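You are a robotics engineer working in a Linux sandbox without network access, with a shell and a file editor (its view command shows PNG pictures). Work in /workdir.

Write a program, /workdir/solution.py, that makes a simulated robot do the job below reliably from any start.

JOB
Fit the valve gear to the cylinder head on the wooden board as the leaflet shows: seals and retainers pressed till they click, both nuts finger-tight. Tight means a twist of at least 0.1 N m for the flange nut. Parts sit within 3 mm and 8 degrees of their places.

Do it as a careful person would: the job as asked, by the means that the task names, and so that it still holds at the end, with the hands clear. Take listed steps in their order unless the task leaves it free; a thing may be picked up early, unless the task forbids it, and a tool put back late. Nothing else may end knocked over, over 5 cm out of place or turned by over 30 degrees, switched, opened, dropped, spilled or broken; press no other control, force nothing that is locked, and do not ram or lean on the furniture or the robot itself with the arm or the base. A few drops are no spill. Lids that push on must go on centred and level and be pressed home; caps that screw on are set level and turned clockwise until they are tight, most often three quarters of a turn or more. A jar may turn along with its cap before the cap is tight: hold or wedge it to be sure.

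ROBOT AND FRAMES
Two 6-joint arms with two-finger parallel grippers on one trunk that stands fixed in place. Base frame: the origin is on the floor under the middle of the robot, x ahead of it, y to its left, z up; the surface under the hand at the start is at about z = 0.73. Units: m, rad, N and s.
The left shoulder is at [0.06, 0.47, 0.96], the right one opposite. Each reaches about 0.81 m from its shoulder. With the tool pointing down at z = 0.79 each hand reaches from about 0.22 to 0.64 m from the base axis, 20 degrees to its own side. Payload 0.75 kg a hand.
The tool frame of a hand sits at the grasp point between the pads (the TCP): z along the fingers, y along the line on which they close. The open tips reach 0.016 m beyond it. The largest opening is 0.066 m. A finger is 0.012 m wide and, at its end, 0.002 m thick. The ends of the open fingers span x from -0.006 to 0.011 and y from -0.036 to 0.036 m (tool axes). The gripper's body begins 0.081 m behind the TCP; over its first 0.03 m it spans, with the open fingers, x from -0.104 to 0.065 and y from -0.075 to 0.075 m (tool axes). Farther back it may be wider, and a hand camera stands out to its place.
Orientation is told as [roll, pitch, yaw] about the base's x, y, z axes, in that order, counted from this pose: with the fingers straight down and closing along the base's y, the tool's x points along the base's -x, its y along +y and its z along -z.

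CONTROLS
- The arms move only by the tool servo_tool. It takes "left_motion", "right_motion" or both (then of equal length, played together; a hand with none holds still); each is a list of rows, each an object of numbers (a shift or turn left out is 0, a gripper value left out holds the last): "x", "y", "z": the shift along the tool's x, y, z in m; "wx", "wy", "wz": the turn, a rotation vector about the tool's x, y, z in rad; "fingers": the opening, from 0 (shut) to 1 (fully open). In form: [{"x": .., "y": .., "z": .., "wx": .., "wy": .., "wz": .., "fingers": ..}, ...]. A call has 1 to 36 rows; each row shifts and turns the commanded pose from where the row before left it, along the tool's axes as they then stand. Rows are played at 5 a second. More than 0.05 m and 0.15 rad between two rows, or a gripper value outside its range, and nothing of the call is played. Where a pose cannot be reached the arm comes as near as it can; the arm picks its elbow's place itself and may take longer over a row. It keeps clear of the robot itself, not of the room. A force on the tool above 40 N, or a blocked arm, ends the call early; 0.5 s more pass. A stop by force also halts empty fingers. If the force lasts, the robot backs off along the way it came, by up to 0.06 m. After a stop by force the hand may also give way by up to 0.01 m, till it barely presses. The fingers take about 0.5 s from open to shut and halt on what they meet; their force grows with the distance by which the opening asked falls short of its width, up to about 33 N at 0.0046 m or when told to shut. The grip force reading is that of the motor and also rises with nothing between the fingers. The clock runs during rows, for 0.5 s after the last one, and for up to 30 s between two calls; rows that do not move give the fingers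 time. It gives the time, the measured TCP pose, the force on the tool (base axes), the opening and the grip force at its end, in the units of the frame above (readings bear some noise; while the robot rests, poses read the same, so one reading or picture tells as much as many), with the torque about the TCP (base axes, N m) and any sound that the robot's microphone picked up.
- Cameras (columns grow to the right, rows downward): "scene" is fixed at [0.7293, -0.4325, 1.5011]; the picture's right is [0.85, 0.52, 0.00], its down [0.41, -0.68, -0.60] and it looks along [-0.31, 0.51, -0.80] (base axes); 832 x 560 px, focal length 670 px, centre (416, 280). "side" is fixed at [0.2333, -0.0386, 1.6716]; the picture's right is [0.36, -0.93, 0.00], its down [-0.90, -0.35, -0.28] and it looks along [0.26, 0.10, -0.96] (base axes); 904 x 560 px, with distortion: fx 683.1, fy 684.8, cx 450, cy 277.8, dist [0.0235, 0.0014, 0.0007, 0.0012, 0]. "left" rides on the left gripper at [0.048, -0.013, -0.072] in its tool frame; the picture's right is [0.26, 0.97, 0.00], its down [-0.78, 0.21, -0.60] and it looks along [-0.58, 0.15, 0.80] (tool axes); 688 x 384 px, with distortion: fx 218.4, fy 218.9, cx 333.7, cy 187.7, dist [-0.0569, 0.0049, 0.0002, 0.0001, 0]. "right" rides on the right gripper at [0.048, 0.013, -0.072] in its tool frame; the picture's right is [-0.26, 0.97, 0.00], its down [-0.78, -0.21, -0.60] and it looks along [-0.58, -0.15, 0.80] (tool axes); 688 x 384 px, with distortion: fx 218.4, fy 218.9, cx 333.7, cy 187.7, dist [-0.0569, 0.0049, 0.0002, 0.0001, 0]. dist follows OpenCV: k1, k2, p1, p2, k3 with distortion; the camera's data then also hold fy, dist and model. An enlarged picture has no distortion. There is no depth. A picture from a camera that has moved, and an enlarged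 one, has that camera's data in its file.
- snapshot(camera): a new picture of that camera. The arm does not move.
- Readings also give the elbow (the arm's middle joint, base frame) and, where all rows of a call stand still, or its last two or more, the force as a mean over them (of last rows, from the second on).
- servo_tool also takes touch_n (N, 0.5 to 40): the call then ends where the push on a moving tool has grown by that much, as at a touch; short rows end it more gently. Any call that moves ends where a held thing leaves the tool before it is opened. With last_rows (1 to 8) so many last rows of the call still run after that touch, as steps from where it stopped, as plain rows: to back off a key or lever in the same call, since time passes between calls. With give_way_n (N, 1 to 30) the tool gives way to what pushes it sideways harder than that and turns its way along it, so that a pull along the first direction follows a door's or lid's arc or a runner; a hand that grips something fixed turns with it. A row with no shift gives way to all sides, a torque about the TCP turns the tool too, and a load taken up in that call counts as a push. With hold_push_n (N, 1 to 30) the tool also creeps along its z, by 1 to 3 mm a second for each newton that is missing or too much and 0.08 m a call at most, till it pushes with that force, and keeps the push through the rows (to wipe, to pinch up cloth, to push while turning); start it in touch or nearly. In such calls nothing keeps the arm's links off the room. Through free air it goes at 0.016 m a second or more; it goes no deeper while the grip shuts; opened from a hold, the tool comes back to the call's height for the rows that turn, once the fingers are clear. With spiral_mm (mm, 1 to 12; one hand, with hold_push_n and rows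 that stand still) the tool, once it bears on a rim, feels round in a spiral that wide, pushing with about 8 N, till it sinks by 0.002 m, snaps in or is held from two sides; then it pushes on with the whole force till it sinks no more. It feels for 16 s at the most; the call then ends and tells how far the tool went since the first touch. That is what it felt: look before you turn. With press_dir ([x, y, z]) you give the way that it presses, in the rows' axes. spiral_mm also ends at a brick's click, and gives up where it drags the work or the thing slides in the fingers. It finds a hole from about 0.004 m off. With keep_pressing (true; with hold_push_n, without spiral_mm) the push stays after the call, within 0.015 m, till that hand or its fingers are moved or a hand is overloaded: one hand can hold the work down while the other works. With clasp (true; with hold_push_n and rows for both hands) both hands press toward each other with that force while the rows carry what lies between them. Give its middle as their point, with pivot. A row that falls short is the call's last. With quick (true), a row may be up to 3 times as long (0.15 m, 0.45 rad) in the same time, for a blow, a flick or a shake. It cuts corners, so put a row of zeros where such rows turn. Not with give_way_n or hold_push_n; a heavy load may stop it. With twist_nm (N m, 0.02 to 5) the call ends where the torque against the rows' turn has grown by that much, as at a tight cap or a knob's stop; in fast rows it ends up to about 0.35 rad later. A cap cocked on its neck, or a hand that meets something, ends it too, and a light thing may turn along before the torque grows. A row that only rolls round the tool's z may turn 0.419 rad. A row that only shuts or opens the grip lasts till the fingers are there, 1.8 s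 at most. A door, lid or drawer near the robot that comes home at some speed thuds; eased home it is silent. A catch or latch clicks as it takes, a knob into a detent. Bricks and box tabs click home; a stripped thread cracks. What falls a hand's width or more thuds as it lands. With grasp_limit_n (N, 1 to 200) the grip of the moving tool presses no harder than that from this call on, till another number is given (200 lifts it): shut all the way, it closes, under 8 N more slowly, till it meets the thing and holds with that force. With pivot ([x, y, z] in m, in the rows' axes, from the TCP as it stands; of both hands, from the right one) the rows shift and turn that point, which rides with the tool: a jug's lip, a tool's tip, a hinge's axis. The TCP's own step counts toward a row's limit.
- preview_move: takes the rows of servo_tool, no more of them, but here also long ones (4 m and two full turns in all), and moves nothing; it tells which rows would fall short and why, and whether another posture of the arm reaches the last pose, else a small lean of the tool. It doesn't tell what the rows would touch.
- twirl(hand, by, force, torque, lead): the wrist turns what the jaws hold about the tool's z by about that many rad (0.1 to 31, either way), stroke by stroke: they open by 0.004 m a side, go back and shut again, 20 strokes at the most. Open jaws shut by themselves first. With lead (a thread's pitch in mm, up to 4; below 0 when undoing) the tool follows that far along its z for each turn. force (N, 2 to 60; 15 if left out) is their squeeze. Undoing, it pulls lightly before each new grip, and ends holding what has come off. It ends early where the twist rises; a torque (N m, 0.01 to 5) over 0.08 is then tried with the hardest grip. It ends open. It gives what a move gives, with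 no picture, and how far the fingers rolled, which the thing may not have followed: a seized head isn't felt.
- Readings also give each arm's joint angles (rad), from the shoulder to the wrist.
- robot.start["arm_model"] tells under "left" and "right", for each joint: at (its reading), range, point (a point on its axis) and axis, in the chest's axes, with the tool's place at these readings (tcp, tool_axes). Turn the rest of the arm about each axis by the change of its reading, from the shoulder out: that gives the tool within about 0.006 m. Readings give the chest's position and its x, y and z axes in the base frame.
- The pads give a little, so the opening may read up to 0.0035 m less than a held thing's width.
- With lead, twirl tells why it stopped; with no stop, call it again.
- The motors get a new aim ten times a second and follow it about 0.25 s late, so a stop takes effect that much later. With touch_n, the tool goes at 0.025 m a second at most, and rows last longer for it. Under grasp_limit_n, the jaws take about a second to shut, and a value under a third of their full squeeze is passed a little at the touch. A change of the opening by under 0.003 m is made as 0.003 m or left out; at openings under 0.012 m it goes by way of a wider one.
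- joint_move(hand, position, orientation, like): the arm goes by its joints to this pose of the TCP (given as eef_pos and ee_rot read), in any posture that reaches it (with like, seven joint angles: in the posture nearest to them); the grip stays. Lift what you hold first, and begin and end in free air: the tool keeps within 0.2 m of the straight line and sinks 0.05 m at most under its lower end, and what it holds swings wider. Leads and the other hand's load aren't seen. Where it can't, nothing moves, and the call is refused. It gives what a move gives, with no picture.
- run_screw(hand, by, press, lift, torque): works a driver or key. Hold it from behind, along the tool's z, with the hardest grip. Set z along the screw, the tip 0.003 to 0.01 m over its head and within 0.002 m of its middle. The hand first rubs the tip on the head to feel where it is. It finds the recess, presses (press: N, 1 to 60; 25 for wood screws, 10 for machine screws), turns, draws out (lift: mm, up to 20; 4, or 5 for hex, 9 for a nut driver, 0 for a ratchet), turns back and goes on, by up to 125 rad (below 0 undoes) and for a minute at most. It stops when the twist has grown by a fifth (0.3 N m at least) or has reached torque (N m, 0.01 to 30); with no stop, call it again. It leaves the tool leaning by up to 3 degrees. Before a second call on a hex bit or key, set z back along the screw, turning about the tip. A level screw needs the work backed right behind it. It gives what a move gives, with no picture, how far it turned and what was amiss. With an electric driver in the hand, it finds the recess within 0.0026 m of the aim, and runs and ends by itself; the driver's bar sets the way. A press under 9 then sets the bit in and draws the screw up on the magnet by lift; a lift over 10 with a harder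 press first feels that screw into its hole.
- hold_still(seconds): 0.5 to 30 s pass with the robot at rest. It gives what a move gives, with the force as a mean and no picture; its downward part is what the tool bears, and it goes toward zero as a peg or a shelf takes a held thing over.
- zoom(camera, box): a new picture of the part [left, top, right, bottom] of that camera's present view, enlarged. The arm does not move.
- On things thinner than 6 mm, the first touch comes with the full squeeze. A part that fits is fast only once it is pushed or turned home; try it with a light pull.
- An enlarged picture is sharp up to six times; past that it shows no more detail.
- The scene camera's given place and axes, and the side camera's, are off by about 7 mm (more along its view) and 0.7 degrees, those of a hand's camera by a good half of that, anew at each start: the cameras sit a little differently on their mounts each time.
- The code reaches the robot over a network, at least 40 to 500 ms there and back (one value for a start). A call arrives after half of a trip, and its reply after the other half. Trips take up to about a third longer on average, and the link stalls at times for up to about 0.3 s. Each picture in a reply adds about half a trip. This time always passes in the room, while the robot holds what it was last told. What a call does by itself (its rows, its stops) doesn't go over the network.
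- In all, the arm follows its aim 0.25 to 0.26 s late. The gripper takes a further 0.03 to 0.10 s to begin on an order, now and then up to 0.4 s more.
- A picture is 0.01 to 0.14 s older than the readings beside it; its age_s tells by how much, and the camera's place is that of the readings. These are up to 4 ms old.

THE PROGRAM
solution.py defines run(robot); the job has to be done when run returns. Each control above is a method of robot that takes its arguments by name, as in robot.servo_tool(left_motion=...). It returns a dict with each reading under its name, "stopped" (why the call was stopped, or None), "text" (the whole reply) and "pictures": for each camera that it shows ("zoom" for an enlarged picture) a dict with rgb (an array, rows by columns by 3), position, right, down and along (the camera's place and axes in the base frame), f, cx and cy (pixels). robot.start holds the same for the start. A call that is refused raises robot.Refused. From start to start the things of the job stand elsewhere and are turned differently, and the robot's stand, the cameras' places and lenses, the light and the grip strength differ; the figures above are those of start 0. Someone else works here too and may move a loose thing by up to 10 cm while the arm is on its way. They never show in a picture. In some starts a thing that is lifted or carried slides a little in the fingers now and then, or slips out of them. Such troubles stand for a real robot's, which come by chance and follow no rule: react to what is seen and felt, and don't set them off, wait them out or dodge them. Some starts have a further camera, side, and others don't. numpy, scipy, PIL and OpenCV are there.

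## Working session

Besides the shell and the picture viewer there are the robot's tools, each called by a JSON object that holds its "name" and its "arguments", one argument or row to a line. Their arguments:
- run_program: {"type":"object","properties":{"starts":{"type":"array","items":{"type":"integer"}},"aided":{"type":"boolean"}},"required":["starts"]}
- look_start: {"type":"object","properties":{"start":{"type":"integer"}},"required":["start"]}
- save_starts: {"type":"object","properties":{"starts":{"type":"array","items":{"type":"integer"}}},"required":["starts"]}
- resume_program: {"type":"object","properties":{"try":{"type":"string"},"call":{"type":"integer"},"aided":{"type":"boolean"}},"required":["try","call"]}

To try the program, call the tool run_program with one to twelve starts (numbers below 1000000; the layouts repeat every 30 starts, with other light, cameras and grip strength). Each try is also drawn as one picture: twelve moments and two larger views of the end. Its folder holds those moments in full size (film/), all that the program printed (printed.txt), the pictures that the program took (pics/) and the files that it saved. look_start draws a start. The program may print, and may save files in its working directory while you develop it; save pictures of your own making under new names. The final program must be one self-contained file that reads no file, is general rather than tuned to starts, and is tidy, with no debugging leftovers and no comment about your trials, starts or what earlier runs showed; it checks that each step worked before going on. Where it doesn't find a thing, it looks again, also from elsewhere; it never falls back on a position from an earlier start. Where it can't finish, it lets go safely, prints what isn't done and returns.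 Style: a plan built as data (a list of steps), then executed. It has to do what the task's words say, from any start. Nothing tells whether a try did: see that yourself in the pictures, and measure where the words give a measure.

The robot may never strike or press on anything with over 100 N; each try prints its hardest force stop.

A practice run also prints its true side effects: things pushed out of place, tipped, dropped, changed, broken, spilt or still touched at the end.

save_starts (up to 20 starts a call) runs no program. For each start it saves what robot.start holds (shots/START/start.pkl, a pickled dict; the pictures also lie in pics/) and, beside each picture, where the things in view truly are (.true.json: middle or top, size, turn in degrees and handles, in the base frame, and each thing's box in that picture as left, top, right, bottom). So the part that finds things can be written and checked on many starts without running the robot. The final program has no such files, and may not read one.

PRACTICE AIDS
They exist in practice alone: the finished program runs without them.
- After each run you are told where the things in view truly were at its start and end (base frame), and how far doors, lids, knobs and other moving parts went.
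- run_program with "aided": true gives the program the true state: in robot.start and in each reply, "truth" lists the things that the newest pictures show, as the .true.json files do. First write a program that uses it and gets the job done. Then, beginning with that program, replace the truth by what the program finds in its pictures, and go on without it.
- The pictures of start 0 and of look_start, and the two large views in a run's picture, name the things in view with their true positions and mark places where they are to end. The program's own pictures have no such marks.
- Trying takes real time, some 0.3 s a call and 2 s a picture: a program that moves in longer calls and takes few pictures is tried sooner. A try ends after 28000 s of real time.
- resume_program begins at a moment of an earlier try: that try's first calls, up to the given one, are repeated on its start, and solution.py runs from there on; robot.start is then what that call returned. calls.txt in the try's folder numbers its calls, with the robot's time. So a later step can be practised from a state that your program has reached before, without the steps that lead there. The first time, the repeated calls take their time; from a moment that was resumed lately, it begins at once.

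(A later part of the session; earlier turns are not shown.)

```bash
cd /workdir; python3 -c "
import pickle, numpy as np, json, glob
for i in range(30):
    s=pickle.load(open(f'shots/{i}/start.pkl','rb'))
    th={}
    for f in glob.glob(f'shots/{i}/pics/*.true.json'):
        for t in json.load(open(f))['things']:
            th[(t['name'],tuple(t['centre']))]=t
    print(i, s['left_eef_pos'], s['right_eef_pos'], s['chest position'], s['pictures']['side']['position'])
    if i<12:
      for t in sorted(th.values(),key=lambda t:(t['name'],t['centre'][1])): print('    ',t['name'],t['centre'],t['yaw'], t['size'])
" | head -230
```

```text
0 [0.325, 0.1399, 1.0018] [0.3597, -0.2124, 1.0449] [0.0, 0.0001, 0.9599] [ 0.2333 -0.0386  1.6716]
     flange nut [0.479, -0.19, 0.748] -90.0 [0.018, 0.017, 0.012]
     flange nut [0.479, 0.22, 0.748] -90.0 [0.018, 0.017, 0.012]
     float bowl [0.482, -0.27, 0.752] -90.0 [0.054, 0.054, 0.044]
     inner valve spring [0.536, -0.097, 0.759] -90.0 [0.019, 0.018, 0.034]
     inner valve spring [0.536, 0.127, 0.759] -90.0 [0.019, 0.018, 0.034]
     jet baffle [0.467, -0.34, 0.735] -90.0 [0.023, 0.022, 0.01]
     lapped cylinder head [0.541, 0.016, 0.806] -90.0 [0.146, 0.143, 0.128]
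     outer valve spring [0.536, -0.15, 0.759] -90.0 [0.027, 0.026, 0.034]
     outer valve spring [0.536, 0.18, 0.759] -90.0 [0.027, 0.026, 0.034]
     rocker carrier [0.595, -0.168, 0.751] -90.0 [0.084, 0.059, 0.018]
     spring retainer [0.597, -0.093, 0.748] -90.0 [0.027, 0.026, 0.012]
     spring retainer [0.597, 0.123, 0.748] -90.0 [0.027, 0.026, 0.012]
     spring seat [0.479, -0.097, 0.752] -90.0 [0.028, 0.026, 0.005]
     spring seat [0.479, 0.127, 0.752] -90.0 [0.028, 0.026, 0.005]
     stem seal [0.479, -0.145, 0.748] -90.0 [0.013, 0.012, 0.012]
     stem seal [0.479, 0.175, 0.748] -90.0 [0.013, 0.012, 0.012]
1 [0.2787, 0.0815, 1.0551] [0.3296, -0.1295, 0.9994] [0.0, 0.0002, 0.96] [ 0.3248 -0.5429  1.4464]
     flange nut [0.479, -0.19, 0.748] -90.0 [0.018, 0.017, 0.012]
     flange nut [0.479, 0.22, 0.748] -90.0 [0.018, 0.017, 0.012]
     float bowl [0.482, -0.27, 0.752] -90.0 [0.054, 0.054, 0.044]
     inner valve spring [0.536, -0.097, 0.759] -90.0 [0.019, 0.018, 0.034]
     inner valve spring [0.536, 0.127, 0.759] -90.0 [0.019, 0.018, 0.034]
     lapped cylinder head [0.541, 0.016, 0.806] -90.0 [0.146, 0.143, 0.128]
     outer valve spring [0.536, -0.15, 0.759] -90.0 [0.027, 0.026, 0.034]
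     outer valve spring [0.536, 0.18, 0.759] -90.0 [0.027, 0.026, 0.034]
     parts board [0.539, 0.015, 0.742] -90.0 [0.45, 0.18, 0.025]
     rocker carrier [0.595, -0.168, 0.751] -90.0 [0.084, 0.059, 0.018]
     spring retainer [0.597, -0.093, 0.748] -90.0 [0.027, 0.026, 0.012]
     spring retainer [0.597, 0.123, 0.748] -90.0 [0.027, 0.026, 0.012]
     spring seat [0.479, -0.097, 0.752] -90.0 [0.028, 0.026, 0.005]
     spring seat [0.479, 0.127, 0.752] -90.0 [0.028, 0.026, 0.005]
     stem seal [0.479, -0.145, 0.748] -90.0 [0.013, 0.012, 0.012]
     stem seal [0.479, 0.175, 0.748] -90.0 [0.013, 0.012, 0.012]
2 [0.3377, 0.1064, 1.0412] [0.3189, -0.1552, 1.0588] [0.0, 0.0, 0.9601] [ 0.8178 -0.3273  1.5218]
     flange nut [0.479, -0.19, 0.748] -90.0 [0.018, 0.017, 0.012]
     flange nut [0.479, 0.22, 0.748] -90.0 [0.018, 0.017, 0.012]
     float bowl [0.482, -0.27, 0.752] -90.0 [0.054, 0.054, 0.044]
     inner valve spring [0.536, -0.097, 0.759] -90.0 [0.019, 0.018, 0.034]
     inner valve spring [0.536, 0.127, 0.759] -90.0 [0.019, 0.018, 0.034]
     lapped cylinder head [0.541, 0.016, 0.806] -90.0 [0.146, 0.143, 0.128]
     outer valve spring [0.536, -0.15, 0.759] -90.0 [0.027, 0.026, 0.034]
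     outer valve spring [0.536, 0.18, 0.759] -90.0 [0.027, 0.026, 0.034]
     parts board [0.539, 0.015, 0.742] -90.0 [0.45, 0.18, 0.025]
     rocker carrier [0.595, -0.168, 0.751] -90.0 [0.084, 0.059, 0.018]
     spring retainer [0.597, -0.093, 0.748] -90.0 [0.027, 0.026, 0.012]
     spring retainer [0.597, 0.123, 0.748] -90.0 [0.027, 0.026, 0.012]
     spring seat [0.479, -0.097, 0.752] -90.0 [0.028, 0.026, 0.005]
     spring seat [0.479, 0.127, 0.752] -90.0 [0.028, 0.026, 0.005]
     stem seal [0.479, -0.145, 0.748] -90.0 [0.013, 0.012, 0.012]
     stem seal [0.479, 0.175, 0.748] -90.0 [0.013, 0.012, 0.012]
3 [0.2712, 0.1039, 1.0863] [0.3182, -0.1554, 1.0319] [0.0, -0.0001, 0.96] [ 0.4535 -0.4725  1.5343]
     flange nut [0.479, -0.19, 0.748] -90.0 [0.018, 0.017, 0.012]
     flange nut [0.479, 0.22, 0.748] -90.0 [0.018, 0.017, 0.012]
     float bowl [0.482, -0.27, 0.752] -90.0 [0.054, 0.054, 0.044]
     inner valve spring [0.536, -0.097, 0.759] -90.0 [0.019, 0.018, 0.034]
     inner valve spring [0.536, 0.127, 0.759] -90.0 [0.019, 0.018, 0.034]
     jet baffle [0.467, -0.34, 0.735] -90.0 [0.023, 0.022, 0.01]
     lapped cylinder head [0.541, 0.016, 0.806] -90.0 [0.146, 0.143, 0.128]
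     outer valve spring [0.536, -0.15, 0.759] -90.0 [0.027, 0.026, 0.034]
     outer valve spring [0.536, 0.18, 0.759] -90.0 [0.027, 0.026, 0.034]
     rocker carrier [0.595, -0.168, 0.751] -90.0 [0.084, 0.059, 0.018]
     spring retainer [0.597, -0.093, 0.748] -90.0 [0.027, 0.026, 0.012]
     spring retainer [0.597, 0.123, 0.748] -90.0 [0.027, 0.026, 0.012]
     spring seat [0.479, -0.097, 0.752] -90.0 [0.028, 0.026, 0.005]
     spring seat [0.479, 0.127, 0.752] -90.0 [0.028, 0.026, 0.005]
     stem seal [0.479, -0.145, 0.748] -90.0 [0.013, 0.012, 0.012]
     stem seal [0.479, 0.175, 0.748] -90.0 [0.013, 0.012, 0.012]
4 [0.2702, 0.1049, 1.0717] [0.362, -0.209, 1.0169] [-0.0, 0.0002, 0.9599] [ 0.5952 -0.5394  1.4647]
     bowl nut [0.527, -0.335, 0.737] -90.0 [0.028, 0.028, 0.014]
     flange nut [0.479, -0.19, 0.748] -90.0 [0.018, 0.017, 0.012]
     flange nut [0.479, 0.22, 0.748] -90.0 [0.018, 0.017, 0.012]
     float bowl [0.482, -0.27, 0.752] -90.0 [0.054, 0.054, 0.044]
     inner valve spring [0.536, -0.097, 0.759] -90.0 [0.019, 0.018, 0.034]
     inner valve spring [0.536, 0.127, 0.759] -90.0 [0.019, 0.018, 0.034]
     jet baffle [0.467, -0.34, 0.735] -90.0 [0.023, 0.022, 0.01]
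     outer valve spring [0.536, -0.15, 0.759] -90.0 [0.027, 0.026, 0.034]
     outer valve spring [0.536, 0.18, 0.759] -90.0 [0.027, 0.026, 0.034]
     rocker carrier [0.595, -0.168, 0.751] -90.0 [0.084, 0.059, 0.018]
     spring retainer [0.597, -0.093, 0.748] -90.0 [0.027, 0.026, 0.012]
     spring retainer [0.597, 0.123, 0.748] -90.0 [0.027, 0.026, 0.012]
     spring seat [0.479, -0.097, 0.752] -90.0 [0.028, 0.026, 0.005]
     spring seat [0.479, 0.127, 0.752] -90.0 [0.028, 0.026, 0.005]
     stem seal [0.479, -0.145, 0.748] -90.0 [0.013, 0.012, 0.012]
     stem seal [0.479, 0.175, 0.748] -90.0 [0.013, 0.012, 0.012]
5 [0.3327, 0.1216, 1.0526] [0.3149, -0.1618, 1.0655] [0.0, -0.0, 0.9599] [ 0.1238 -0.5746  1.2924]
     flange nut [0.479, -0.19, 0.748] -90.0 [0.018, 0.017, 0.012]
     flange nut [0.479, 0.22, 0.748] -90.0 [0.018, 0.017, 0.012]
     float bowl [0.482, -0.27, 0.752] -90.0 [0.054, 0.054, 0.044]
     inner valve spring [0.536, -0.097, 0.759] -90.0 [0.019, 0.018, 0.034]
     inner valve spring [0.536, 0.127, 0.759] -90.0 [0.019, 0.018, 0.034]
     lapped cylinder head [0.54, 0.016, 0.806] -90.0 [0.146, 0.143, 0.128]
     outer valve spring [0.536, -0.15, 0.759] -90.0 [0.027, 0.026, 0.034]
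     outer valve spring [0.536, 0.18, 0.759] -90.0 [0.027, 0.026, 0.034]
     parts board [0.539, 0.015, 0.742] -90.0 [0.45, 0.18, 0.025]
     rocker carrier [0.595, -0.168, 0.751] -90.0 [0.084, 0.059, 0.018]
     spring retainer [0.597, -0.093, 0.748] -90.0 [0.027, 0.026, 0.012]
     spring retainer [0.597, 0.123, 0.748] -90.0 [0.027, 0.026, 0.012]
     spring seat [0.479, -0.097, 0.752] -90.0 [0.028, 0.026, 0.005]
     spring seat [0.479, 0.127, 0.752] -90.0 [0.028, 0.026, 0.005]
     stem seal [0.479, -0.145, 0.748] -90.0 [0.013, 0.012, 0.012]
     stem seal [0.479, 0.175, 0.748] -90.0 [0.013, 0.012, 0.012]
6 [0.2789, 0.0795, 1.0608] [0.2609, -0.1272, 1.0888] [0.0, 0.0001, 0.9599] [ 0.2508 -0.512   1.4555]
     flange nut [0.479, -0.19, 0.748] -90.0 [0.018, 0.017, 0.012]
     flange nut [0.479, 0.22, 0.748] -90.0 [0.018, 0.017, 0.012]
     float bowl [0.482, -0.27, 0.752] -90.0 [0.054, 0.054, 0.044]
     inner valve spring [0.536, -0.097, 0.759] -90.0 [0.019, 0.018, 0.034]
     inner valve spring [0.536, 0.127, 0.759] -90.0 [0.019, 0.018, 0.034]
     lapped cylinder head [0.541, 0.016, 0.806] -90.0 [0.146, 0.143, 0.128]
     outer valve spring [0.536, -0.15, 0.759] -90.0 [0.027, 0.026, 0.034]
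     outer valve spring [0.536, 0.18, 0.759] -90.0 [0.027, 0.026, 0.034]
     parts board [0.539, 0.015, 0.742] -90.0 [0.45, 0.18, 0.025]
     rocker carrier [0.595, -0.168, 0.751] -90.0 [0.084, 0.059, 0.018]
     spring retainer [0.597, -0.093, 0.748] -90.0 [0.027, 0.026, 0.012]
     spring retainer [0.597, 0.123, 0.748] -90.0 [0.027, 0.026, 0.012]
     spring seat [0.479, -0.097, 0.752] -90.0 [0.028, 0.026, 0.005]
     spring seat [0.479, 0.127, 0.752] -90.0 [0.028, 0.026, 0.005]
     stem seal [0.479, -0.145, 0.748] -90.0 [0.013, 0.012, 0.012]
     stem seal [0.479, 0.175, 0.748] -90.0 [0.013, 0.012, 0.012]
7 [0.2658, 0.1162, 1.0862] [0.3782, -0.1786, 1.0043] [-0.0002, 0.0002, 0.96] [ 0.4637 -0.4587  1.5499]
     bowl nut [0.527, -0.335, 0.737] -90.0 [0.028, 0.028, 0.014]
     flange nut [0.479, -0.19, 0.748] -90.0 [0.018, 0.017, 0.012]
     flange nut [0.479, 0.22, 0.748] -90.0 [0.018, 0.017, 0.012]
     float bowl [0.482, -0.27, 0.752] -90.0 [0.054, 0.054, 0.044]
     inner valve spring [0.536, -0.097, 0.759] -90.0 [0.019, 0.018, 0.034]
     inner valve spring [0.536, 0.127, 0.759] -90.0 [0.019, 0.018, 0.034]
     jet baffle [0.467, -0.34, 0.735] -90.0 [0.023, 0.022, 0.01]
     outer valve spring [0.536, -0.15, 0.759] -90.0 [0.027, 0.026, 0.034]
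     outer valve spring [0.536, 0.18, 0.759] -90.0 [0.027, 0.026, 0.034]
     rocker carrier [0.595, -0.168, 0.751] -90.0 [0.084, 0.059, 0.018]
     spring retainer [0.597, -0.093, 0.748] -90.0 [0.027, 0.026, 0.012]
     spring retainer [0.597, 0.123, 0.748] -90.0 [0.027, 0.026, 0.012]
     spring seat [0.479, -0.097, 0.752] -90.0 [0.028, 0.026, 0.005]
     spring seat [0.479, 0.127, 0.752] -90.0 [0.028, 0.026, 0.005]
     stem seal [0.479, -0.145, 0.748] -90.0 [0.013, 0.012, 0.012]
     stem seal [0.479, 0.175, 0.748] -90.0 [0.013, 0.012, 0.012]
8 [0.2611, 0.1279, 1.0877] [0.3683, -0.1984, 1.0077] [0.0001, 0.0, 0.9599] [ 0.647  -0.4328  1.5498]
     bowl nut [0.527, -0.335, 0.737] -90.0 [0.028, 0.028, 0.014]
     flange nut [0.479, -0.19, 0.748] -90.0 [0.018, 0.017, 0.012]
     flange nut [0.479, 0.22, 0.748] -90.0 [0.018, 0.017, 0.012]
     float bowl [0.482, -0.27, 0.752] -90.0 [0.054, 0.054, 0.044]
     inner valve spring [0.536, -0.097, 0.759] -90.0 [0.019, 0.018, 0.034]
     inner valve spring [0.536, 0.127, 0.759] -90.0 [0.019, 0.018, 0.034]
     jet baffle [0.467, -0.34, 0.735] -90.0 [0.023, 0.022, 0.01]
     outer valve spring [0.536, -0.15, 0.759] -90.0 [0.027, 0.026, 0.034]
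     outer valve spring [0.536, 0.18, 0.759] -90.0 [0.027, 0.026, 0.034]
     rocker carrier [0.595, -0.168, 0.751] -90.0 [0.084, 0.059, 0.018]
     spring retainer [0.597, -0.093, 0.748] -90.0 [0.027, 0.026, 0.012]
     spring retainer [0.597, 0.123, 0.748] -90.0 [0.027, 0.026, 0.012]
     spring seat [0.479, -0.097, 0.752] -90.0 [0.028, 0.026, 0.005]
     spring seat [0.479, 0.127, 0.752] -90.0 [0.028, 0.026, 0.005]
     stem seal [0.479, -0.145, 0.748] -90.0 [0.013, 0.012, 0.012]
     stem seal [0.479, 0.175, 0.748] -90.0 [0.013, 0.012, 0.012]
9 [0.2782, 0.0832, 1.0586] [0.3127, -0.1665, 1.0487] [0.0001, 0.0001, 0.9598] [ 0.2762 -0.602   1.3613]
     flange nut [0.479, -0.19, 0.748] -90.0 [0.018, 0.017, 0.012]
     flange nut [0.479, 0.22, 0.748] -90.0 [0.018, 0.017, 0.012]
     float bowl [0.482, -0.27, 0.752] -90.0 [0.054, 0.054, 0.044]
     inner valve spring [0.536, -0.097, 0.759] -90.0 [0.019, 0.018, 0.034]
     inner valve spring [0.536, 0.127, 0.759] -90.0 [0.019, 0.018, 0.034]
     jet baffle [0.467, -0.34, 0.735] -90.0 [0.023, 0.022, 0.01]
     lapped cylinder head [0.541, 0.016, 0.806] -90.0 [0.146, 0.143, 0.128]
     outer valve spring [0.536, -0.15, 0.759] -90.0 [0.027, 0.026, 0.034]
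     outer valve spring [0.536, 0.18, 0.759] -90.0 [0.027, 0.026, 0.034]
     rocker carrier [0.595, -0.168, 0.751] -90.0 [0.084, 0.059, 0.018]
     spring retainer [0.597, -0.093, 0.748] -90.0 [0.027, 0.026, 0.012]
     spring retainer [0.597, 0.123, 0.748] -90.0 [0.027, 0.026, 0.012]
     spring seat [0.479, -0.097, 0.752] -90.0 [0.028, 0.026, 0.005]
     spring seat [0.479, 0.127, 0.752] -90.0 [0.028, 0.026, 0.005]
     stem seal [0.479, -0.145, 0.748] -90.0 [0.013, 0.012, 0.012]
     stem seal [0.479, 0.175, 0.748] -90.0 [0.013, 0.012, 0.012]
10 [0.2698, 0.108, 1.0759] [0.3285, -0.1326, 1.0527] [0.0001, -0.0, 0.9601] [ 0.1866 -0.5933  1.3225]
     flange nut [0.479, -0.19, 0.748] -90.0 [0.018, 0.017, 0.012]
     flange nut [0.479, 0.22, 0.748] -90.0 [0.018, 0.017, 0.012]
     float bowl [0.482, -0.27, 0.752] -90.0 [0.054, 0.054, 0.044]
     inner valve spring [0.536, -0.097, 0.759] -90.0 [0.019, 0.018, 0.034]
     inner valve spring [0.536, 0.127, 0.759] -90.0 [0.019, 0.018, 0.034]
     jet baffle [0.467, -0.34, 0.735] -90.0 [0.023, 0.022, 0.01]
     lapped cylinder head [0.54, 0.016, 0.806] -90.0 [0.146, 0.143, 0.128]
     outer valve spring [0.536, -0.15, 0.759] -90.0 [0.027, 0.026, 0.034]
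     outer valve spring [0.536, 0.18, 0.759] -90.0 [0.027, 0.026, 0.034]
     rocker carrier [0.595, -0.168, 0.751] -90.0 [0.084, 0.059, 0.018]
     spring retainer [0.597, -0.093, 0.748] -90.0 [0.027, 0.026, 0.012]
     spring retainer [0.597, 0.123, 0.748] -90.0 [0.027, 0.026, 0.012]
     spring seat [0.479, -0.097, 0.752] -90.0 [0.028, 0.026, 0.005]
     spring seat [0.479, 0.127, 0.752] -90.0 [0.028, 0.026, 0.005]
     stem seal [0.479, -0.145, 0.748] -90.0 [0.013, 0.012, 0.012]
     stem seal [0.479, 0.175, 0.748] -90.0 [0.013, 0.012, 0.012]
11 [0.3816, 0.1706, 0.9745] [0.3287, -0.1319, 1.013] [-0.0001, 0.0001, 0.9599] [0.6759 0.5243 1.4678]
     flange nut [0.479, -0.19, 0.748] -90.0 [0.018, 0.017, 0.012]
     flange nut [0.479, 0.22, 0.748] -90.0 [0.018, 0.017, 0.012]
     float bowl [0.482, -0.27, 0.752] -90.0 [0.054, 0.054, 0.044]
     inner valve spring [0.536, -0.097, 0.759] -90.0 [0.019, 0.018, 0.034]
     inner valve spring [0.536, 0.127, 0.759] -90.0 [0.019, 0.018, 0.034]
     lapped cylinder head [0.541, 0.016, 0.806] -90.0 [0.146, 0.143, 0.128]
     outer valve spring [0.536, -0.15, 0.759] -90.0 [0.027, 0.026, 0.034]
     outer valve spring [0.536, 0.18, 0.759] -90.0 [0.027, 0.026, 0.034]
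     parts board [0.539, 0.015, 0.742] -90.0 [0.45, 0.18, 0.025]
     rocker carrier [0.595, -0.168, 0.751] -90.0 [0.084, 0.059, 0.018]
     spring retainer [0.597, -0.093, 0.748] -90.0 [0.027, 0.026, 0.012]
     spring retainer [0.597, 0.123, 0.748] -90.0 [0.027, 0.026, 0.012]
     spring seat [0.479, -0.097, 0.752] -90.0 [0.028, 0.026, 0.005]
     spring seat [0.479, 0.127, 0.752] -90.0 [0.028, 0.026, 0.005]
     stem seal [0.479, -0.145, 0.748] -90.0 [0.013, 0.012, 0.012]
     stem seal [0.479, 0.175, 0.748] -90.0 [0.013, 0.012, 0.012]
12 [0.3312, 0.1254, 1.0416] [0.3149, -0.1629, 1.0983] [0.0, -0.0002, 0.96] [0.2663 0.6697 1.311 ]
13 [0.3367, 0.1102, 1.0359] [0.3131, -0.1661, 1.0967] [-0.0001, 0.0002, 0.9601] [ 0.2543 -0.6131  1.3282]
14 [0.2669, 0.1126, 1.0814] [0.3278, -0.134, 1.034] [-0.0001, 0.0001, 0.96] [ 0.3742 -0.6131  1.3953]
15 [0.267, 0.1137, 1.0659] [0.3902, -0.1499, 0.9744] [0.0, -0.0001, 0.9602] [ 0.4127 -0.6483  1.3363]
16 [0.2772, 0.0859, 1.0598] [0.3133, -0.1651, 1.0619] [0.0, -0.0, 0.9599] [ 0.2439 -0.4832  1.4912]
17 [0.2686, 0.11, 1.0822] [0.3273, -0.1351, 1.003] [0.0002, 0.0, 0.9598] [0.1743 0.5025 1.4479]
18 [0.3324, 0.1223, 0.9972] [0.3315, -0.1237, 1.0458] [-0.0, 0.0003, 0.9599] [0.6417 0.4925 1.5   ]
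19 [0.3307, 0.1262, 1.0014] [0.329, -0.1305, 1.0067] [0.0001, 0.0002, 0.96] [0.7084 0.929  1.5428]
20 [0.2717, 0.1016, 1.081] [0.3206, -0.1511, 1.0691] [-0.0, -0.0002, 0.9598] [ 0.3573 -0.5705  1.4209]
21 [0.3388, 0.1033, 0.9742] [0.2657, -0.1168, 1.0883] [0.0001, 0.0001, 0.9601] [ 0.2556 -0.572   1.3914]
22 [0.3238, 0.1447, 1.0638] [0.3303, -0.1281, 1.0056] [0.0001, 0.0001, 0.96] [ 0.5963 -0.5125  1.484 ]
23 [0.3395, 0.102, 1.0147] [0.3145, -0.1629, 1.095] [-0.0, -0.0, 0.9599] [ 0.1355 -0.5786  1.3016]
24 [0.337, 0.1083, 1.0061] [0.3651, -0.205, 1.0297] [0.0002, -0.0, 0.9601] [0.798  0.5775 1.3271]
25 [0.2667, 0.1145, 1.0676] [0.2637, -0.1208, 1.0725] [0.0002, -0.0, 0.9602] [ 0.6988 -0.4054  1.5356]
26 [0.3298, 0.1296, 1.031] [0.2684, -0.1103, 1.0702] [0.0, 0.0, 0.96] [ 0.7087 -0.3947  1.5401]
27 [0.3285, 0.1334, 1.0261] [0.2654, -0.1169, 1.0899] [0.0001, 0.0, 0.96] [0.1765 0.5633 1.3726]
28 [0.3171, 0.159, 1.0844] [0.3294, -0.1296, 1.0134] [-0.0002, 0.0001, 0.9601] [ 0.333  -0.1228  1.6896]
29 [0.2716, 0.1019, 1.0868] [0.3137, -0.1651, 1.1008] [-0.0, 0.0, 0.96] [ 0.4137 -0.5901  1.418 ]
```

```bash
cd /workdir; mkdir -p v; python3 -c "
import cv2, numpy as np
ims=[cv2.resize(cv2.imread(f'shots/{i}/pics/000_scene.png'),(416,280),interpolation=cv2.INTER_AREA) for i in range(30)]
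cv2.imwrite('v/m1.png',np.vstack([np.hstack(ims[r*4:r*4+4]) for r in range(4)]))
ims=[cv2.resize(cv2.imread(f'shots/{i}/pics/000_side.png'),(416,280),interpolation=cv2.INTER_AREA) for i in range(30)]
cv2.imwrite('v/m2.png',np.vstack([np.hstack(ims[r*4:r*4+4]) for r in range(4)]))
"
```

```text
(no output)
```

View /workdir/v/m1.png

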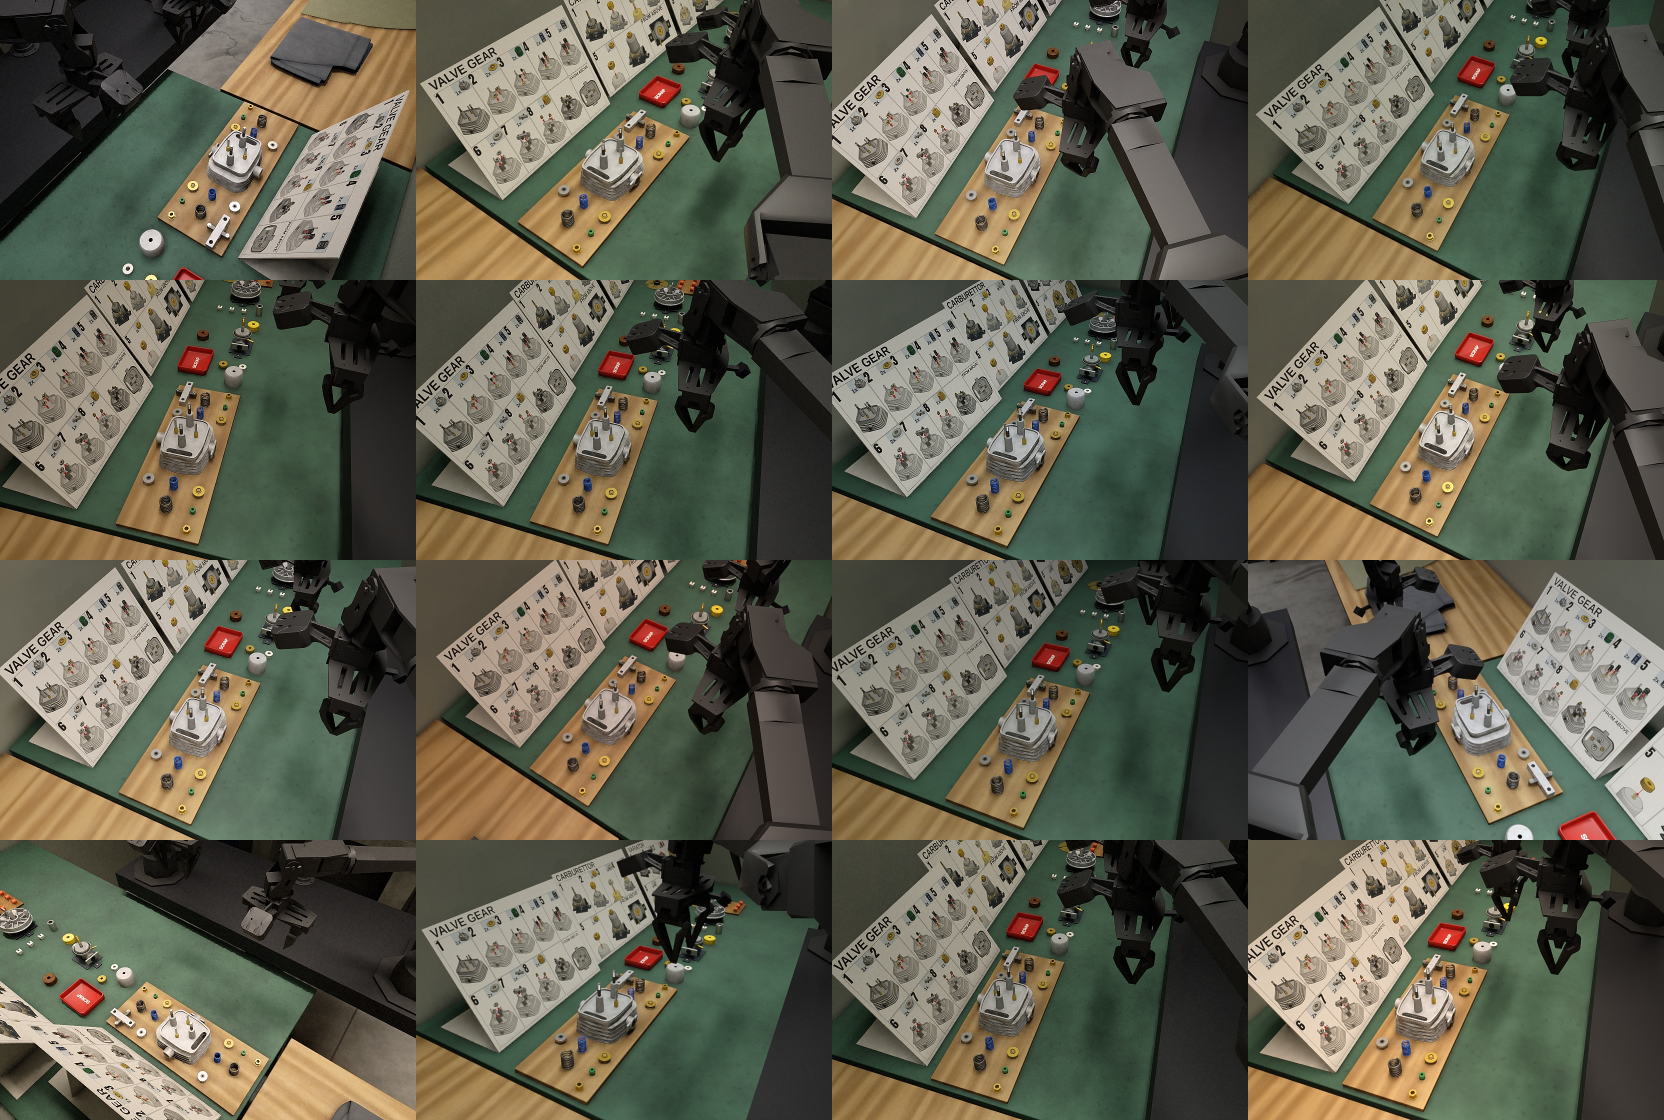

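View /workdir/v/m2.png

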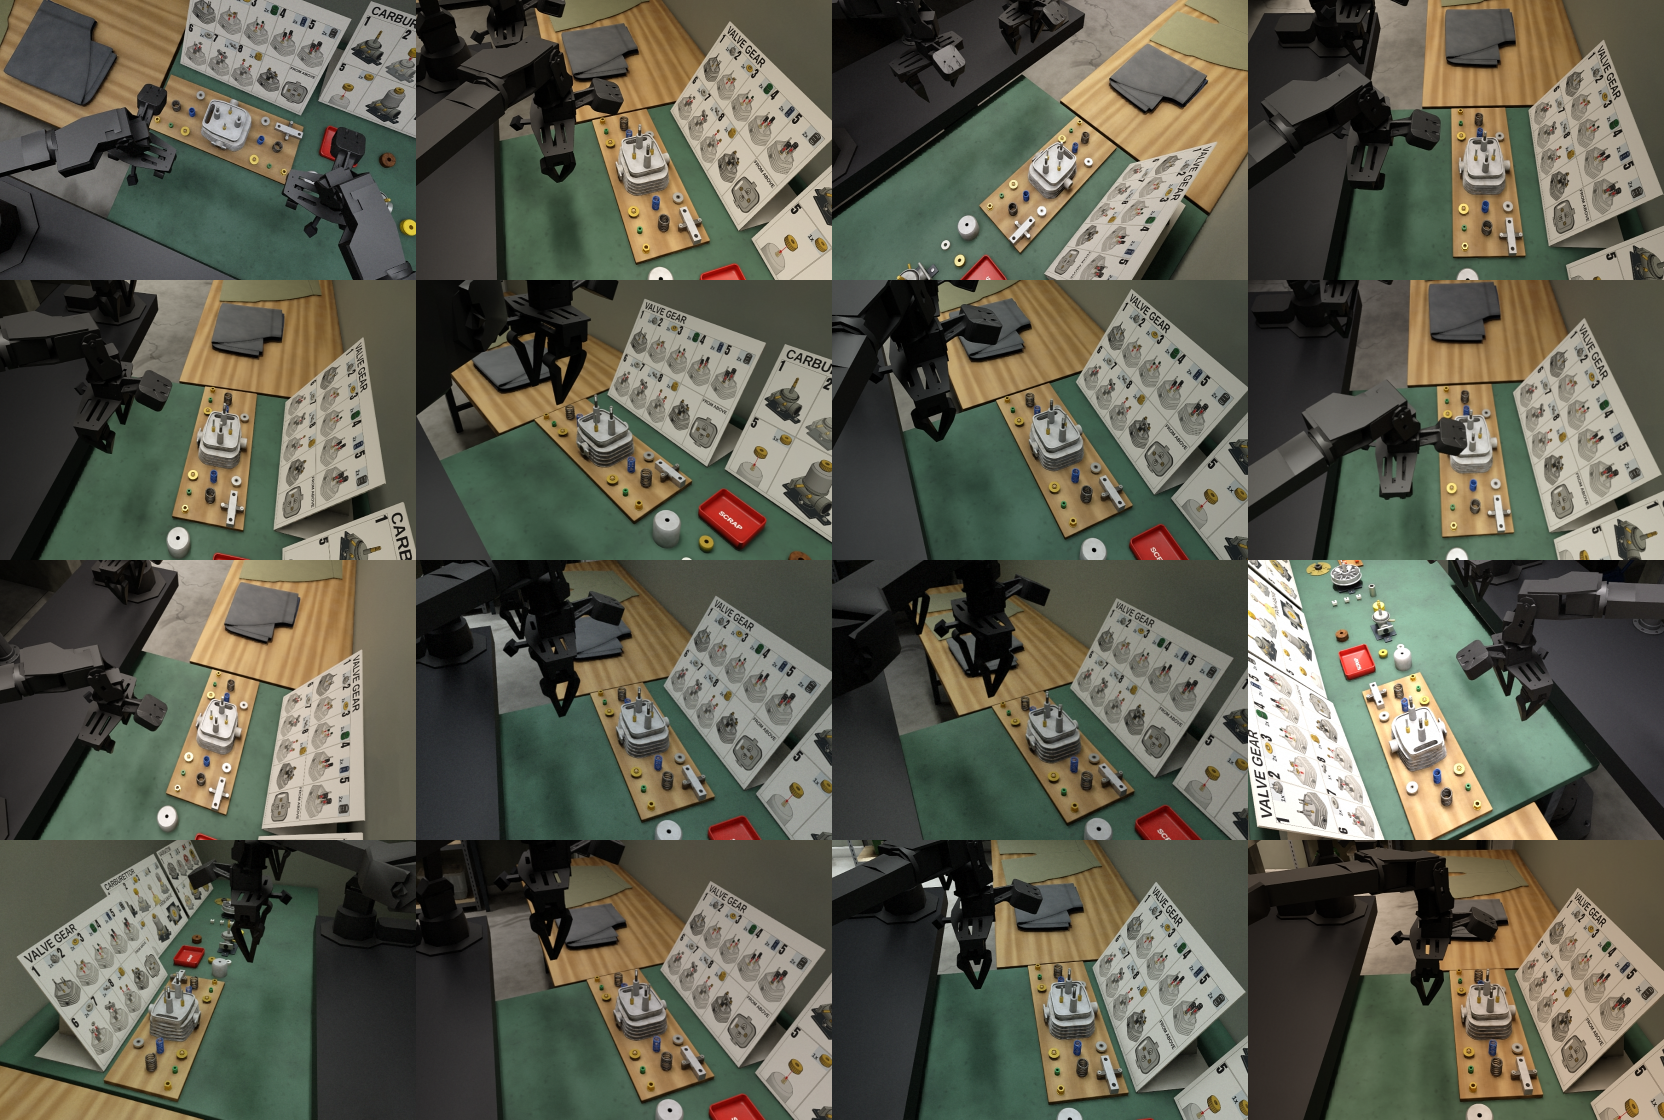

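```bash
cd /workdir; python3 -c "
import pickle, numpy as np, json, glob, collections
th=collections.Counter()
for i in range(30):
    S=set()
    for f in glob.glob(f'shots/{i}/pics/*.true.json'):
        for t in json.load(open(f))['things']:
            S.add((t['name'],tuple(t.get('centre',t.get('top',[]))),t['yaw']))
    th.update(S)
for k in sorted(th): print(k,th[k])
"; cat shots/1/pics/000_scene.true.json | python3 -m json.tool | grep -A25 "parts board" | tr -d '\n '
cat > solution.py <<'E'
import numpy as np
def run(robot):
    for k in robot.start: print(k)
    print([m for m in dir(robot) if not m.startswith('_')])
    r=robot.zoom(camera='side', box=[390,0,600,170])
    print(r['text']); print({k:v for k,v in r['pictures']['zoom'].items() if k!='rgb'}, r['pictures']['zoom']['rgb'].shape)
    r=robot.zoom(camera='side', box=[540,0,770,230])
    r=robot.zoom(camera='side', box=[420,190,570,310])
    r=robot.zoom(camera='scene', box=[400,240,550,390])
    r=robot.zoom(camera='scene', box=[320,350,500,510])
    r=robot.zoom(camera='scene', box=[440,195,580,310])
    print({k:v for k,v in r['pictures']['zoom'].items() if k!='rgb'}, r['pictures']['zoom']['rgb'].shape)
    r=robot.zoom(camera='right', box=[300,100,420,200])
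    print({k:v for k,v in r['pictures']['zoom'].items() if k!='rgb'}, r['pictures']['zoom']['rgb'].shape)
    print(r.get('truth'))
E
```

```text
('bowl nut', (0.527, -0.335, 0.737), -90.0) 3
('flange nut', (0.479, -0.19, 0.748), -90.0) 30
('flange nut', (0.479, 0.22, 0.748), -90.0) 30
('float bowl', (0.482, -0.27, 0.752), -90.0) 30
('inner valve spring', (0.536, -0.097, 0.759), -90.0) 30
('inner valve spring', (0.536, 0.127, 0.759), -90.0) 30
('jet baffle', (0.467, -0.34, 0.735), -90.0) 15
('lapped cylinder head', (0.54, 0.016, 0.806), -90.0) 8
('lapped cylinder head', (0.541, 0.016, 0.806), -90.0) 19
('outer valve spring', (0.536, -0.15, 0.759), -90.0) 30
('outer valve spring', (0.536, 0.18, 0.759), -90.0) 30
('parts board', (0.539, 0.015, 0.742), -90.0) 15
('rocker carrier', (0.595, -0.168, 0.751), -90.0) 30
('spring retainer', (0.597, -0.093, 0.748), -90.0) 30
('spring retainer', (0.597, 0.123, 0.748), -90.0) 30
('spring seat', (0.479, -0.097, 0.752), -90.0) 30
('spring seat', (0.479, 0.127, 0.752), -90.0) 30
('stem seal', (0.479, -0.145, 0.748), -90.0) 30
('stem seal', (0.479, 0.175, 0.748), -90.0) 30
"name":"partsboard","centre":[0.539,0.015,0.742],"size":[0.45,0.18,0.025],"yaw":-90.0,"tilt":0,"foot_top_z":[0.73,0.755],"box":[203,223,547,537]}]}
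```

{"name": "run_program", "arguments": {
  "starts": [0],
  "aided": true
}}

```text
start 0: the program ran to its end; ended at 2 s after 7 calls; force stops 0; side effects: none; picture: runs/003_start0/film.png
truly, at the start (base frame, m): spring seat middle [0.479, 0.127, 0.752], turned -90.0 degrees; inner valve spring middle [0.536, 0.127, 0.759], turned -90.0 degrees; outer valve spring middle [0.536, 0.18, 0.759], turned -90.0 degrees; spring seat middle [0.479, -0.097, 0.752], turned -90.0 degrees; inner valve spring middle [0.536, -0.097, 0.759], turned -90.0 degrees; outer valve spring middle [0.536, -0.15, 0.759], turned -90.0 degrees; rocker carrier middle [0.595, -0.168, 0.751], turned -90.0 degrees; stem seal middle [0.479, 0.175, 0.748], turned -90.0 degrees; spring retainer middle [0.597, 0.123, 0.748], turned -90.0 degrees; flange nut middle [0.479, 0.22, 0.748], turned -90.0 degrees; stem seal middle [0.479, -0.145, 0.748], turned -90.0 degrees; spring retainer middle [0.597, -0.093, 0.748], turned -90.0 degrees; flange nut middle [0.479, -0.19, 0.748], turned -90.0 degrees; float bowl middle [0.482, -0.27, 0.752], turned -90.0 degrees; lapped cylinder head middle [0.541, 0.016, 0.806], turned -90.0 degrees; jet baffle middle [0.467, -0.34, 0.735], turned -90.0 degrees
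truly, at the end (base frame, m): spring seat middle [0.479, 0.127, 0.752], turned -90.0 degrees; inner valve spring middle [0.536, 0.127, 0.759], turned -90.0 degrees; outer valve spring middle [0.536, 0.18, 0.759], turned -90.0 degrees; spring seat middle [0.479, -0.097, 0.752], turned -90.0 degrees; inner valve spring middle [0.536, -0.097, 0.759], turned -90.0 degrees; outer valve spring middle [0.536, -0.15, 0.759], turned -90.0 degrees; rocker carrier middle [0.595, -0.168, 0.751], turned -90.0 degrees; stem seal middle [0.479, 0.175, 0.748], turned -90.0 degrees; spring retainer middle [0.597, 0.123, 0.748], turned -90.0 degrees; flange nut middle [0.479, 0.22, 0.748], turned -90.0 degrees; stem seal middle [0.479, -0.145, 0.748], turned -90.0 degrees; spring retainer middle [0.597, -0.093, 0.748], turned -90.0 degrees; flange nut middle [0.479, -0.19, 0.748], turned -90.0 degrees; float bowl middle [0.482, -0.27, 0.752], turned -90.0 degrees; lapped cylinder head middle [0.541, 0.016, 0.806], turned -90.0 degrees; jet baffle middle [0.467, -0.34, 0.735], turned -90.0 degrees
), 'down': array([ 0.7829, -0.1999,  0.5892]), 'along': array([ 0.5678, -0.1578, -0.8079]), 'f': 822.2, 'cx': 242.7, 'cy': 335.5, 'age_s': 0.031} (382, 688, 3)
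[{'name': 'spring seat', 'centre': [0.479, 0.127, 0.752], 'size': [0.028, 0.026, 0.005], 'yaw': -90.0, 'tilt': 0, 'foot_top_z': [0.75, 0.755]}, {'name': 'inner valve spring', 'centre': [0.536, 0.127, 0.759], 'size': [0.019, 0.018, 0.034], 'yaw': -90.0, 'tilt': 0, 'foot_top_z': [0.742, 0.776]}, {'name': 'outer valve spring', 'centre': [0.536, 0.18, 0.759], 'size': [0.027, 0.026, 0.034], 'yaw': -90.0, 'tilt': 0, 'foot_top_z': [0.742, 0.776]}, {'name': 'spring seat', 'centre': [0.479, -0.097, 0.752], 'size': [0.028, 0.026, 0.005], 'yaw': -90.0, 'tilt': 0, 'foot_top_z': [0.75, 0.755]}, {'name': 'inner valve spring', 'centre': [0.536, -0.097, 0.759], 'size': [0.019, 0.018, 0.034], 'yaw': -90.0, 'tilt': 0, 'foot_top_z': [0.742, 0.776]}, {'name': 'outer valve spring', 'centre': [0.536, -0.15, 0.759], 'size': [0.027, 0.026, 0.034], 'yaw': -90.0, 'tilt': 0, 'foot_top_z': [0.742, 0.776]}, {'name': 'rocker carrier', 'centre': [0.595, -0.168, 0.751], 'size': [0.084, 0.059, 0.018], 'yaw': -90.0, 'tilt': 0, 'foot_top_z': [0.742, 0.76]}, {'name': 'stem seal', 'centre': [0.479, 0.175, 0.748], 'size': [0.013, 0.012, 0.012], 'yaw': -90.0, 'tilt': 0, 'foot_top_z': [0.742, 0.754]}, {'name': 'spring retainer', 'centre': [0.597, 0.123, 0.748], 'size': [0.027, 0.026, 0.012], 'yaw': -90.0, 'tilt': 0, 'foot_top_z': [0.742, 0.753]}, {'name': 'flange nut', 'centre': [0.479, 0.22, 0.748], 'size': [0.018, 0.017, 0.012], 'yaw': -90.0, 'tilt': 0, 'foot_top_z': [0.742, 0.754]}, {'name': 'stem seal', 'centre': [0.479, -0.145, 0.748], 'size': [0.013, 0.012, 0.012], 'yaw': -90.0, 'tilt': 0, 'foot_top_z': [0.742, 0.754]}, {'name': 'spring retainer', 'centre': [0.597, -0.093, 0.748], 'size': [0.027, 0.026, 0.012], 'yaw': -90.0, 'tilt': 0, 'foot_top_z': [0.742, 0.753]}, {'name': 'flange nut', 'centre': [0.479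, -0.19, 0.748], 'size': [0.018, 0.017, 0.012], 'yaw': -90.0, 'tilt': 0, 'foot_top_z': [0.742, 0.754]}, {'name': 'float bowl', 'centre': [0.482, -0.27, 0.752], 'size': [0.054, 0.054, 0.044], 'yaw': -90.0, 'tilt': 0, 'foot_top_z': [0.73, 0.774]}, {'name': 'lapped cylinder head', 'centre': [0.541, 0.016, 0.806], 'size': [0.146, 0.143, 0.128], 'yaw': -90.0, 'tilt': 0, 'foot_top_z': [0.742, 0.87]}, {'name': 'jet baffle', 'centre': [0.467, -0.34, 0.735], 'size': [0.023, 0.022, 0.01], 'yaw': -90.0, 'tilt': 0, 'foot_top_z': [0.73, 0.74]}]
```

{"name": "look_start", "arguments": {
  "start": 1
}}

```text
t: 0.0
left_eef_pos: [0.2787, 0.0815, 1.0551]
left_ee_rot: [0.012, 0.005, 0.0]
left_contact_force: [0.8, -0.3, 0.3]
left_ft_torque: [0.01, 0.0, 0.02]
left_grip_width: 0.0659
left_grip_force: 0.1
left_joint angles: [1.059, 0.316, 0.0, 1.162, 0.0, 1.677, 1.058]
left_elbow: [0.1331, 0.3399, 1.2271]
right_eef_pos: [0.3296, -0.1295, 0.9994]
right_ee_rot: [-0.01, 0.007, 0.0]
right_contact_force: [0.1, 0.6, -0.7]
right_ft_torque: [0.05, -0.03, 0.0]
right_grip_width: 0.0659
right_grip_force: 0.1
right_joint angles: [0.901, 0.276, 0.0, 1.407, 0.0, 1.473, 0.901]
right_elbow: [0.1462, -0.361, 1.2332]
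chest position: [0.0, 0.0002, 0.96]
chest axes: [[1.0, 0.0, 0.0], [0.0, 1.0, 0.0], [0.0, 0.0, 1.0]]
pictures: runs/004_start1/pics/000_scene.png, runs/004_start1/pics/000_right.png, runs/004_start1/pics/000_left.png, runs/004_start1/pics/000_side.png
```

```bash
cd /workdir; ls -R runs/003_start0; head -c 2500 runs/003_start0/printed.txt; cat runs/003_start0/calls.txt
```

```text
runs/003_start0:
calls.txt
film
film.png
pics
printed.txt
solution.py

runs/003_start0/film:
00_0s.png
01_0s.png
02_0s.png
03_0s.png
04_0s.png
05_0s.png
06_2s.png
07_2s.png
08_2s.png
09_2s.png
10_2s.png
11_2s.png

runs/003_start0/pics:
000_left.json
000_left.png
000_right.json
000_right.png
000_scene.json
000_scene.png
000_side.json
000_side.png
001_zoom.json
001_zoom.png
002_zoom.json
002_zoom.png
003_zoom.json
003_zoom.png
004_zoom.json
004_zoom.png
005_zoom.json
005_zoom.png
006_zoom.json
006_zoom.png
007_zoom.json
007_zoom.png
stopped
text
t
left_eef_pos
left_ee_rot
left_contact_force
left_ft_torque
left_grip_width
left_grip_force
left_joint angles
left_elbow
right_eef_pos
right_ee_rot
right_contact_force
right_ft_torque
right_grip_width
right_grip_force
right_joint angles
right_elbow
chest position
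chest axes
truth
pictures
arm_model
['Refused', 'start']
3.34 times; it has an f, cx and cy of its own
{'position': array([ 0.2333, -0.0386,  1.6716]), 'right': array([ 0.3642, -0.9313,  0.    ]), 'down': array([-0.8951, -0.35  , -0.2761]), 'along': array([ 0.2572,  0.1006, -0.9611]), 'f': 2282.4, 'cx': 302.3, 'cy': 922.9, 'age_s': 0.03} (564, 904, 3)
{'position': array([ 0.7293, -0.4325,  1.5011]), 'right': array([0.8548, 0.5189, 0.    ]), 'down': array([ 0.4148, -0.6834, -0.6007]), 'along': array([-0.3117,  0.5135, -0.7995]), 'f': 3262.4, 'cx': -41.7, 'cy': 413.9, 'age_s': 0.024} (560, 832, 3)
{'position': array([ 0.3128, -0.199 ,  1.1168]), 'right': array([ 0.2545,  0.967 , -0.0101]), 'down': array([ 0.7829, -0.1999,  0.5892]), 'along': array([ 0.5678, -0.1578, -0.8079]), 'f': 822.2, 'cx': 242.7, 'cy': 335.5, 'age_s': 0.031} (382, 688, 3)
[{'name': 'spring seat', 'centre': [0.479, 0.127, 0.752], 'size': [0.028, 0.026, 0.005], 'yaw': -90.0, 'tilt': 0, 'foot_top_z': [0.75, 0.755]}, {'name': 'inner valve spring', 'centre': [0.536, 0.127, 0.759], 'size': [0.019, 0.018, 0.034], 'yaw': -90.0, 'tilt': 0, 'foot_top_z': [0.742, 0.776]}, {'name': 'outer valve spring', 'centre': [0.536, 0.18, 0.759], 'size': [0.027, 0.026, 0.034], 'yaw': -90.0, 'tilt': 0, 'foot_top_z': [0.742, 0.776]}, {'name': 'spring seat', 'centre': [0.479, -0.097, 0.752], 'size': [0.028, 0.026, 0.005], 'yaw': -90.0, 'tilt': 0, 'foot_top_z': [0.75, 0.755]}, {'name': 'inner valve spring', 'centre': [0.536, -0.097, 0.759], 'size': [0.019, 0.018, 0.034], 'yaw': -90.0, 'tilt': 0, 'foot_top_z': [0.742, 0.776]}, {'name': 'outer valve spring', 'centre': [0.536, -0.15, 0.759], 'size': [0.027, 0.026, 0.034], 'yaw': -90.0, 'tilt': 0, 'foot_top_z': [0.742, 0.776]}, {'name': 'rocker carrier', 'centre': [0.595, -0.168, 0.751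], 'size': [0.084, 0.059, 0.018], 'yaw': -90.0, 'tilt': 0, 'foot_top_z': [0.742, 0.76]}, {'name': 'stem seal', 'centre': [0.479, 0.175, 0.748], 'size': [0.013, 0.012, 0.012], 'yaw': -90.0, 'tilt': 0, 'foot_top_z': [0.742, 0.754]}, {'name': 'spring retainer', 'centre': [0.597, 0.123, 0.748], 'size': [0.027, 0.026, 0.012], 'yaw': -90.0, 'tilt': 0, 'foot_top_z': [0.742, 0.753]}, {'name': 'flange nut', 'centre': [0.4791 0.2 s zoom
2 0.4 s zoom
3 0.7 s zoom
4 0.9 s zoom
5 1.2 s zoom
6 1.4 s zoom
7 1.6 s zoom
```

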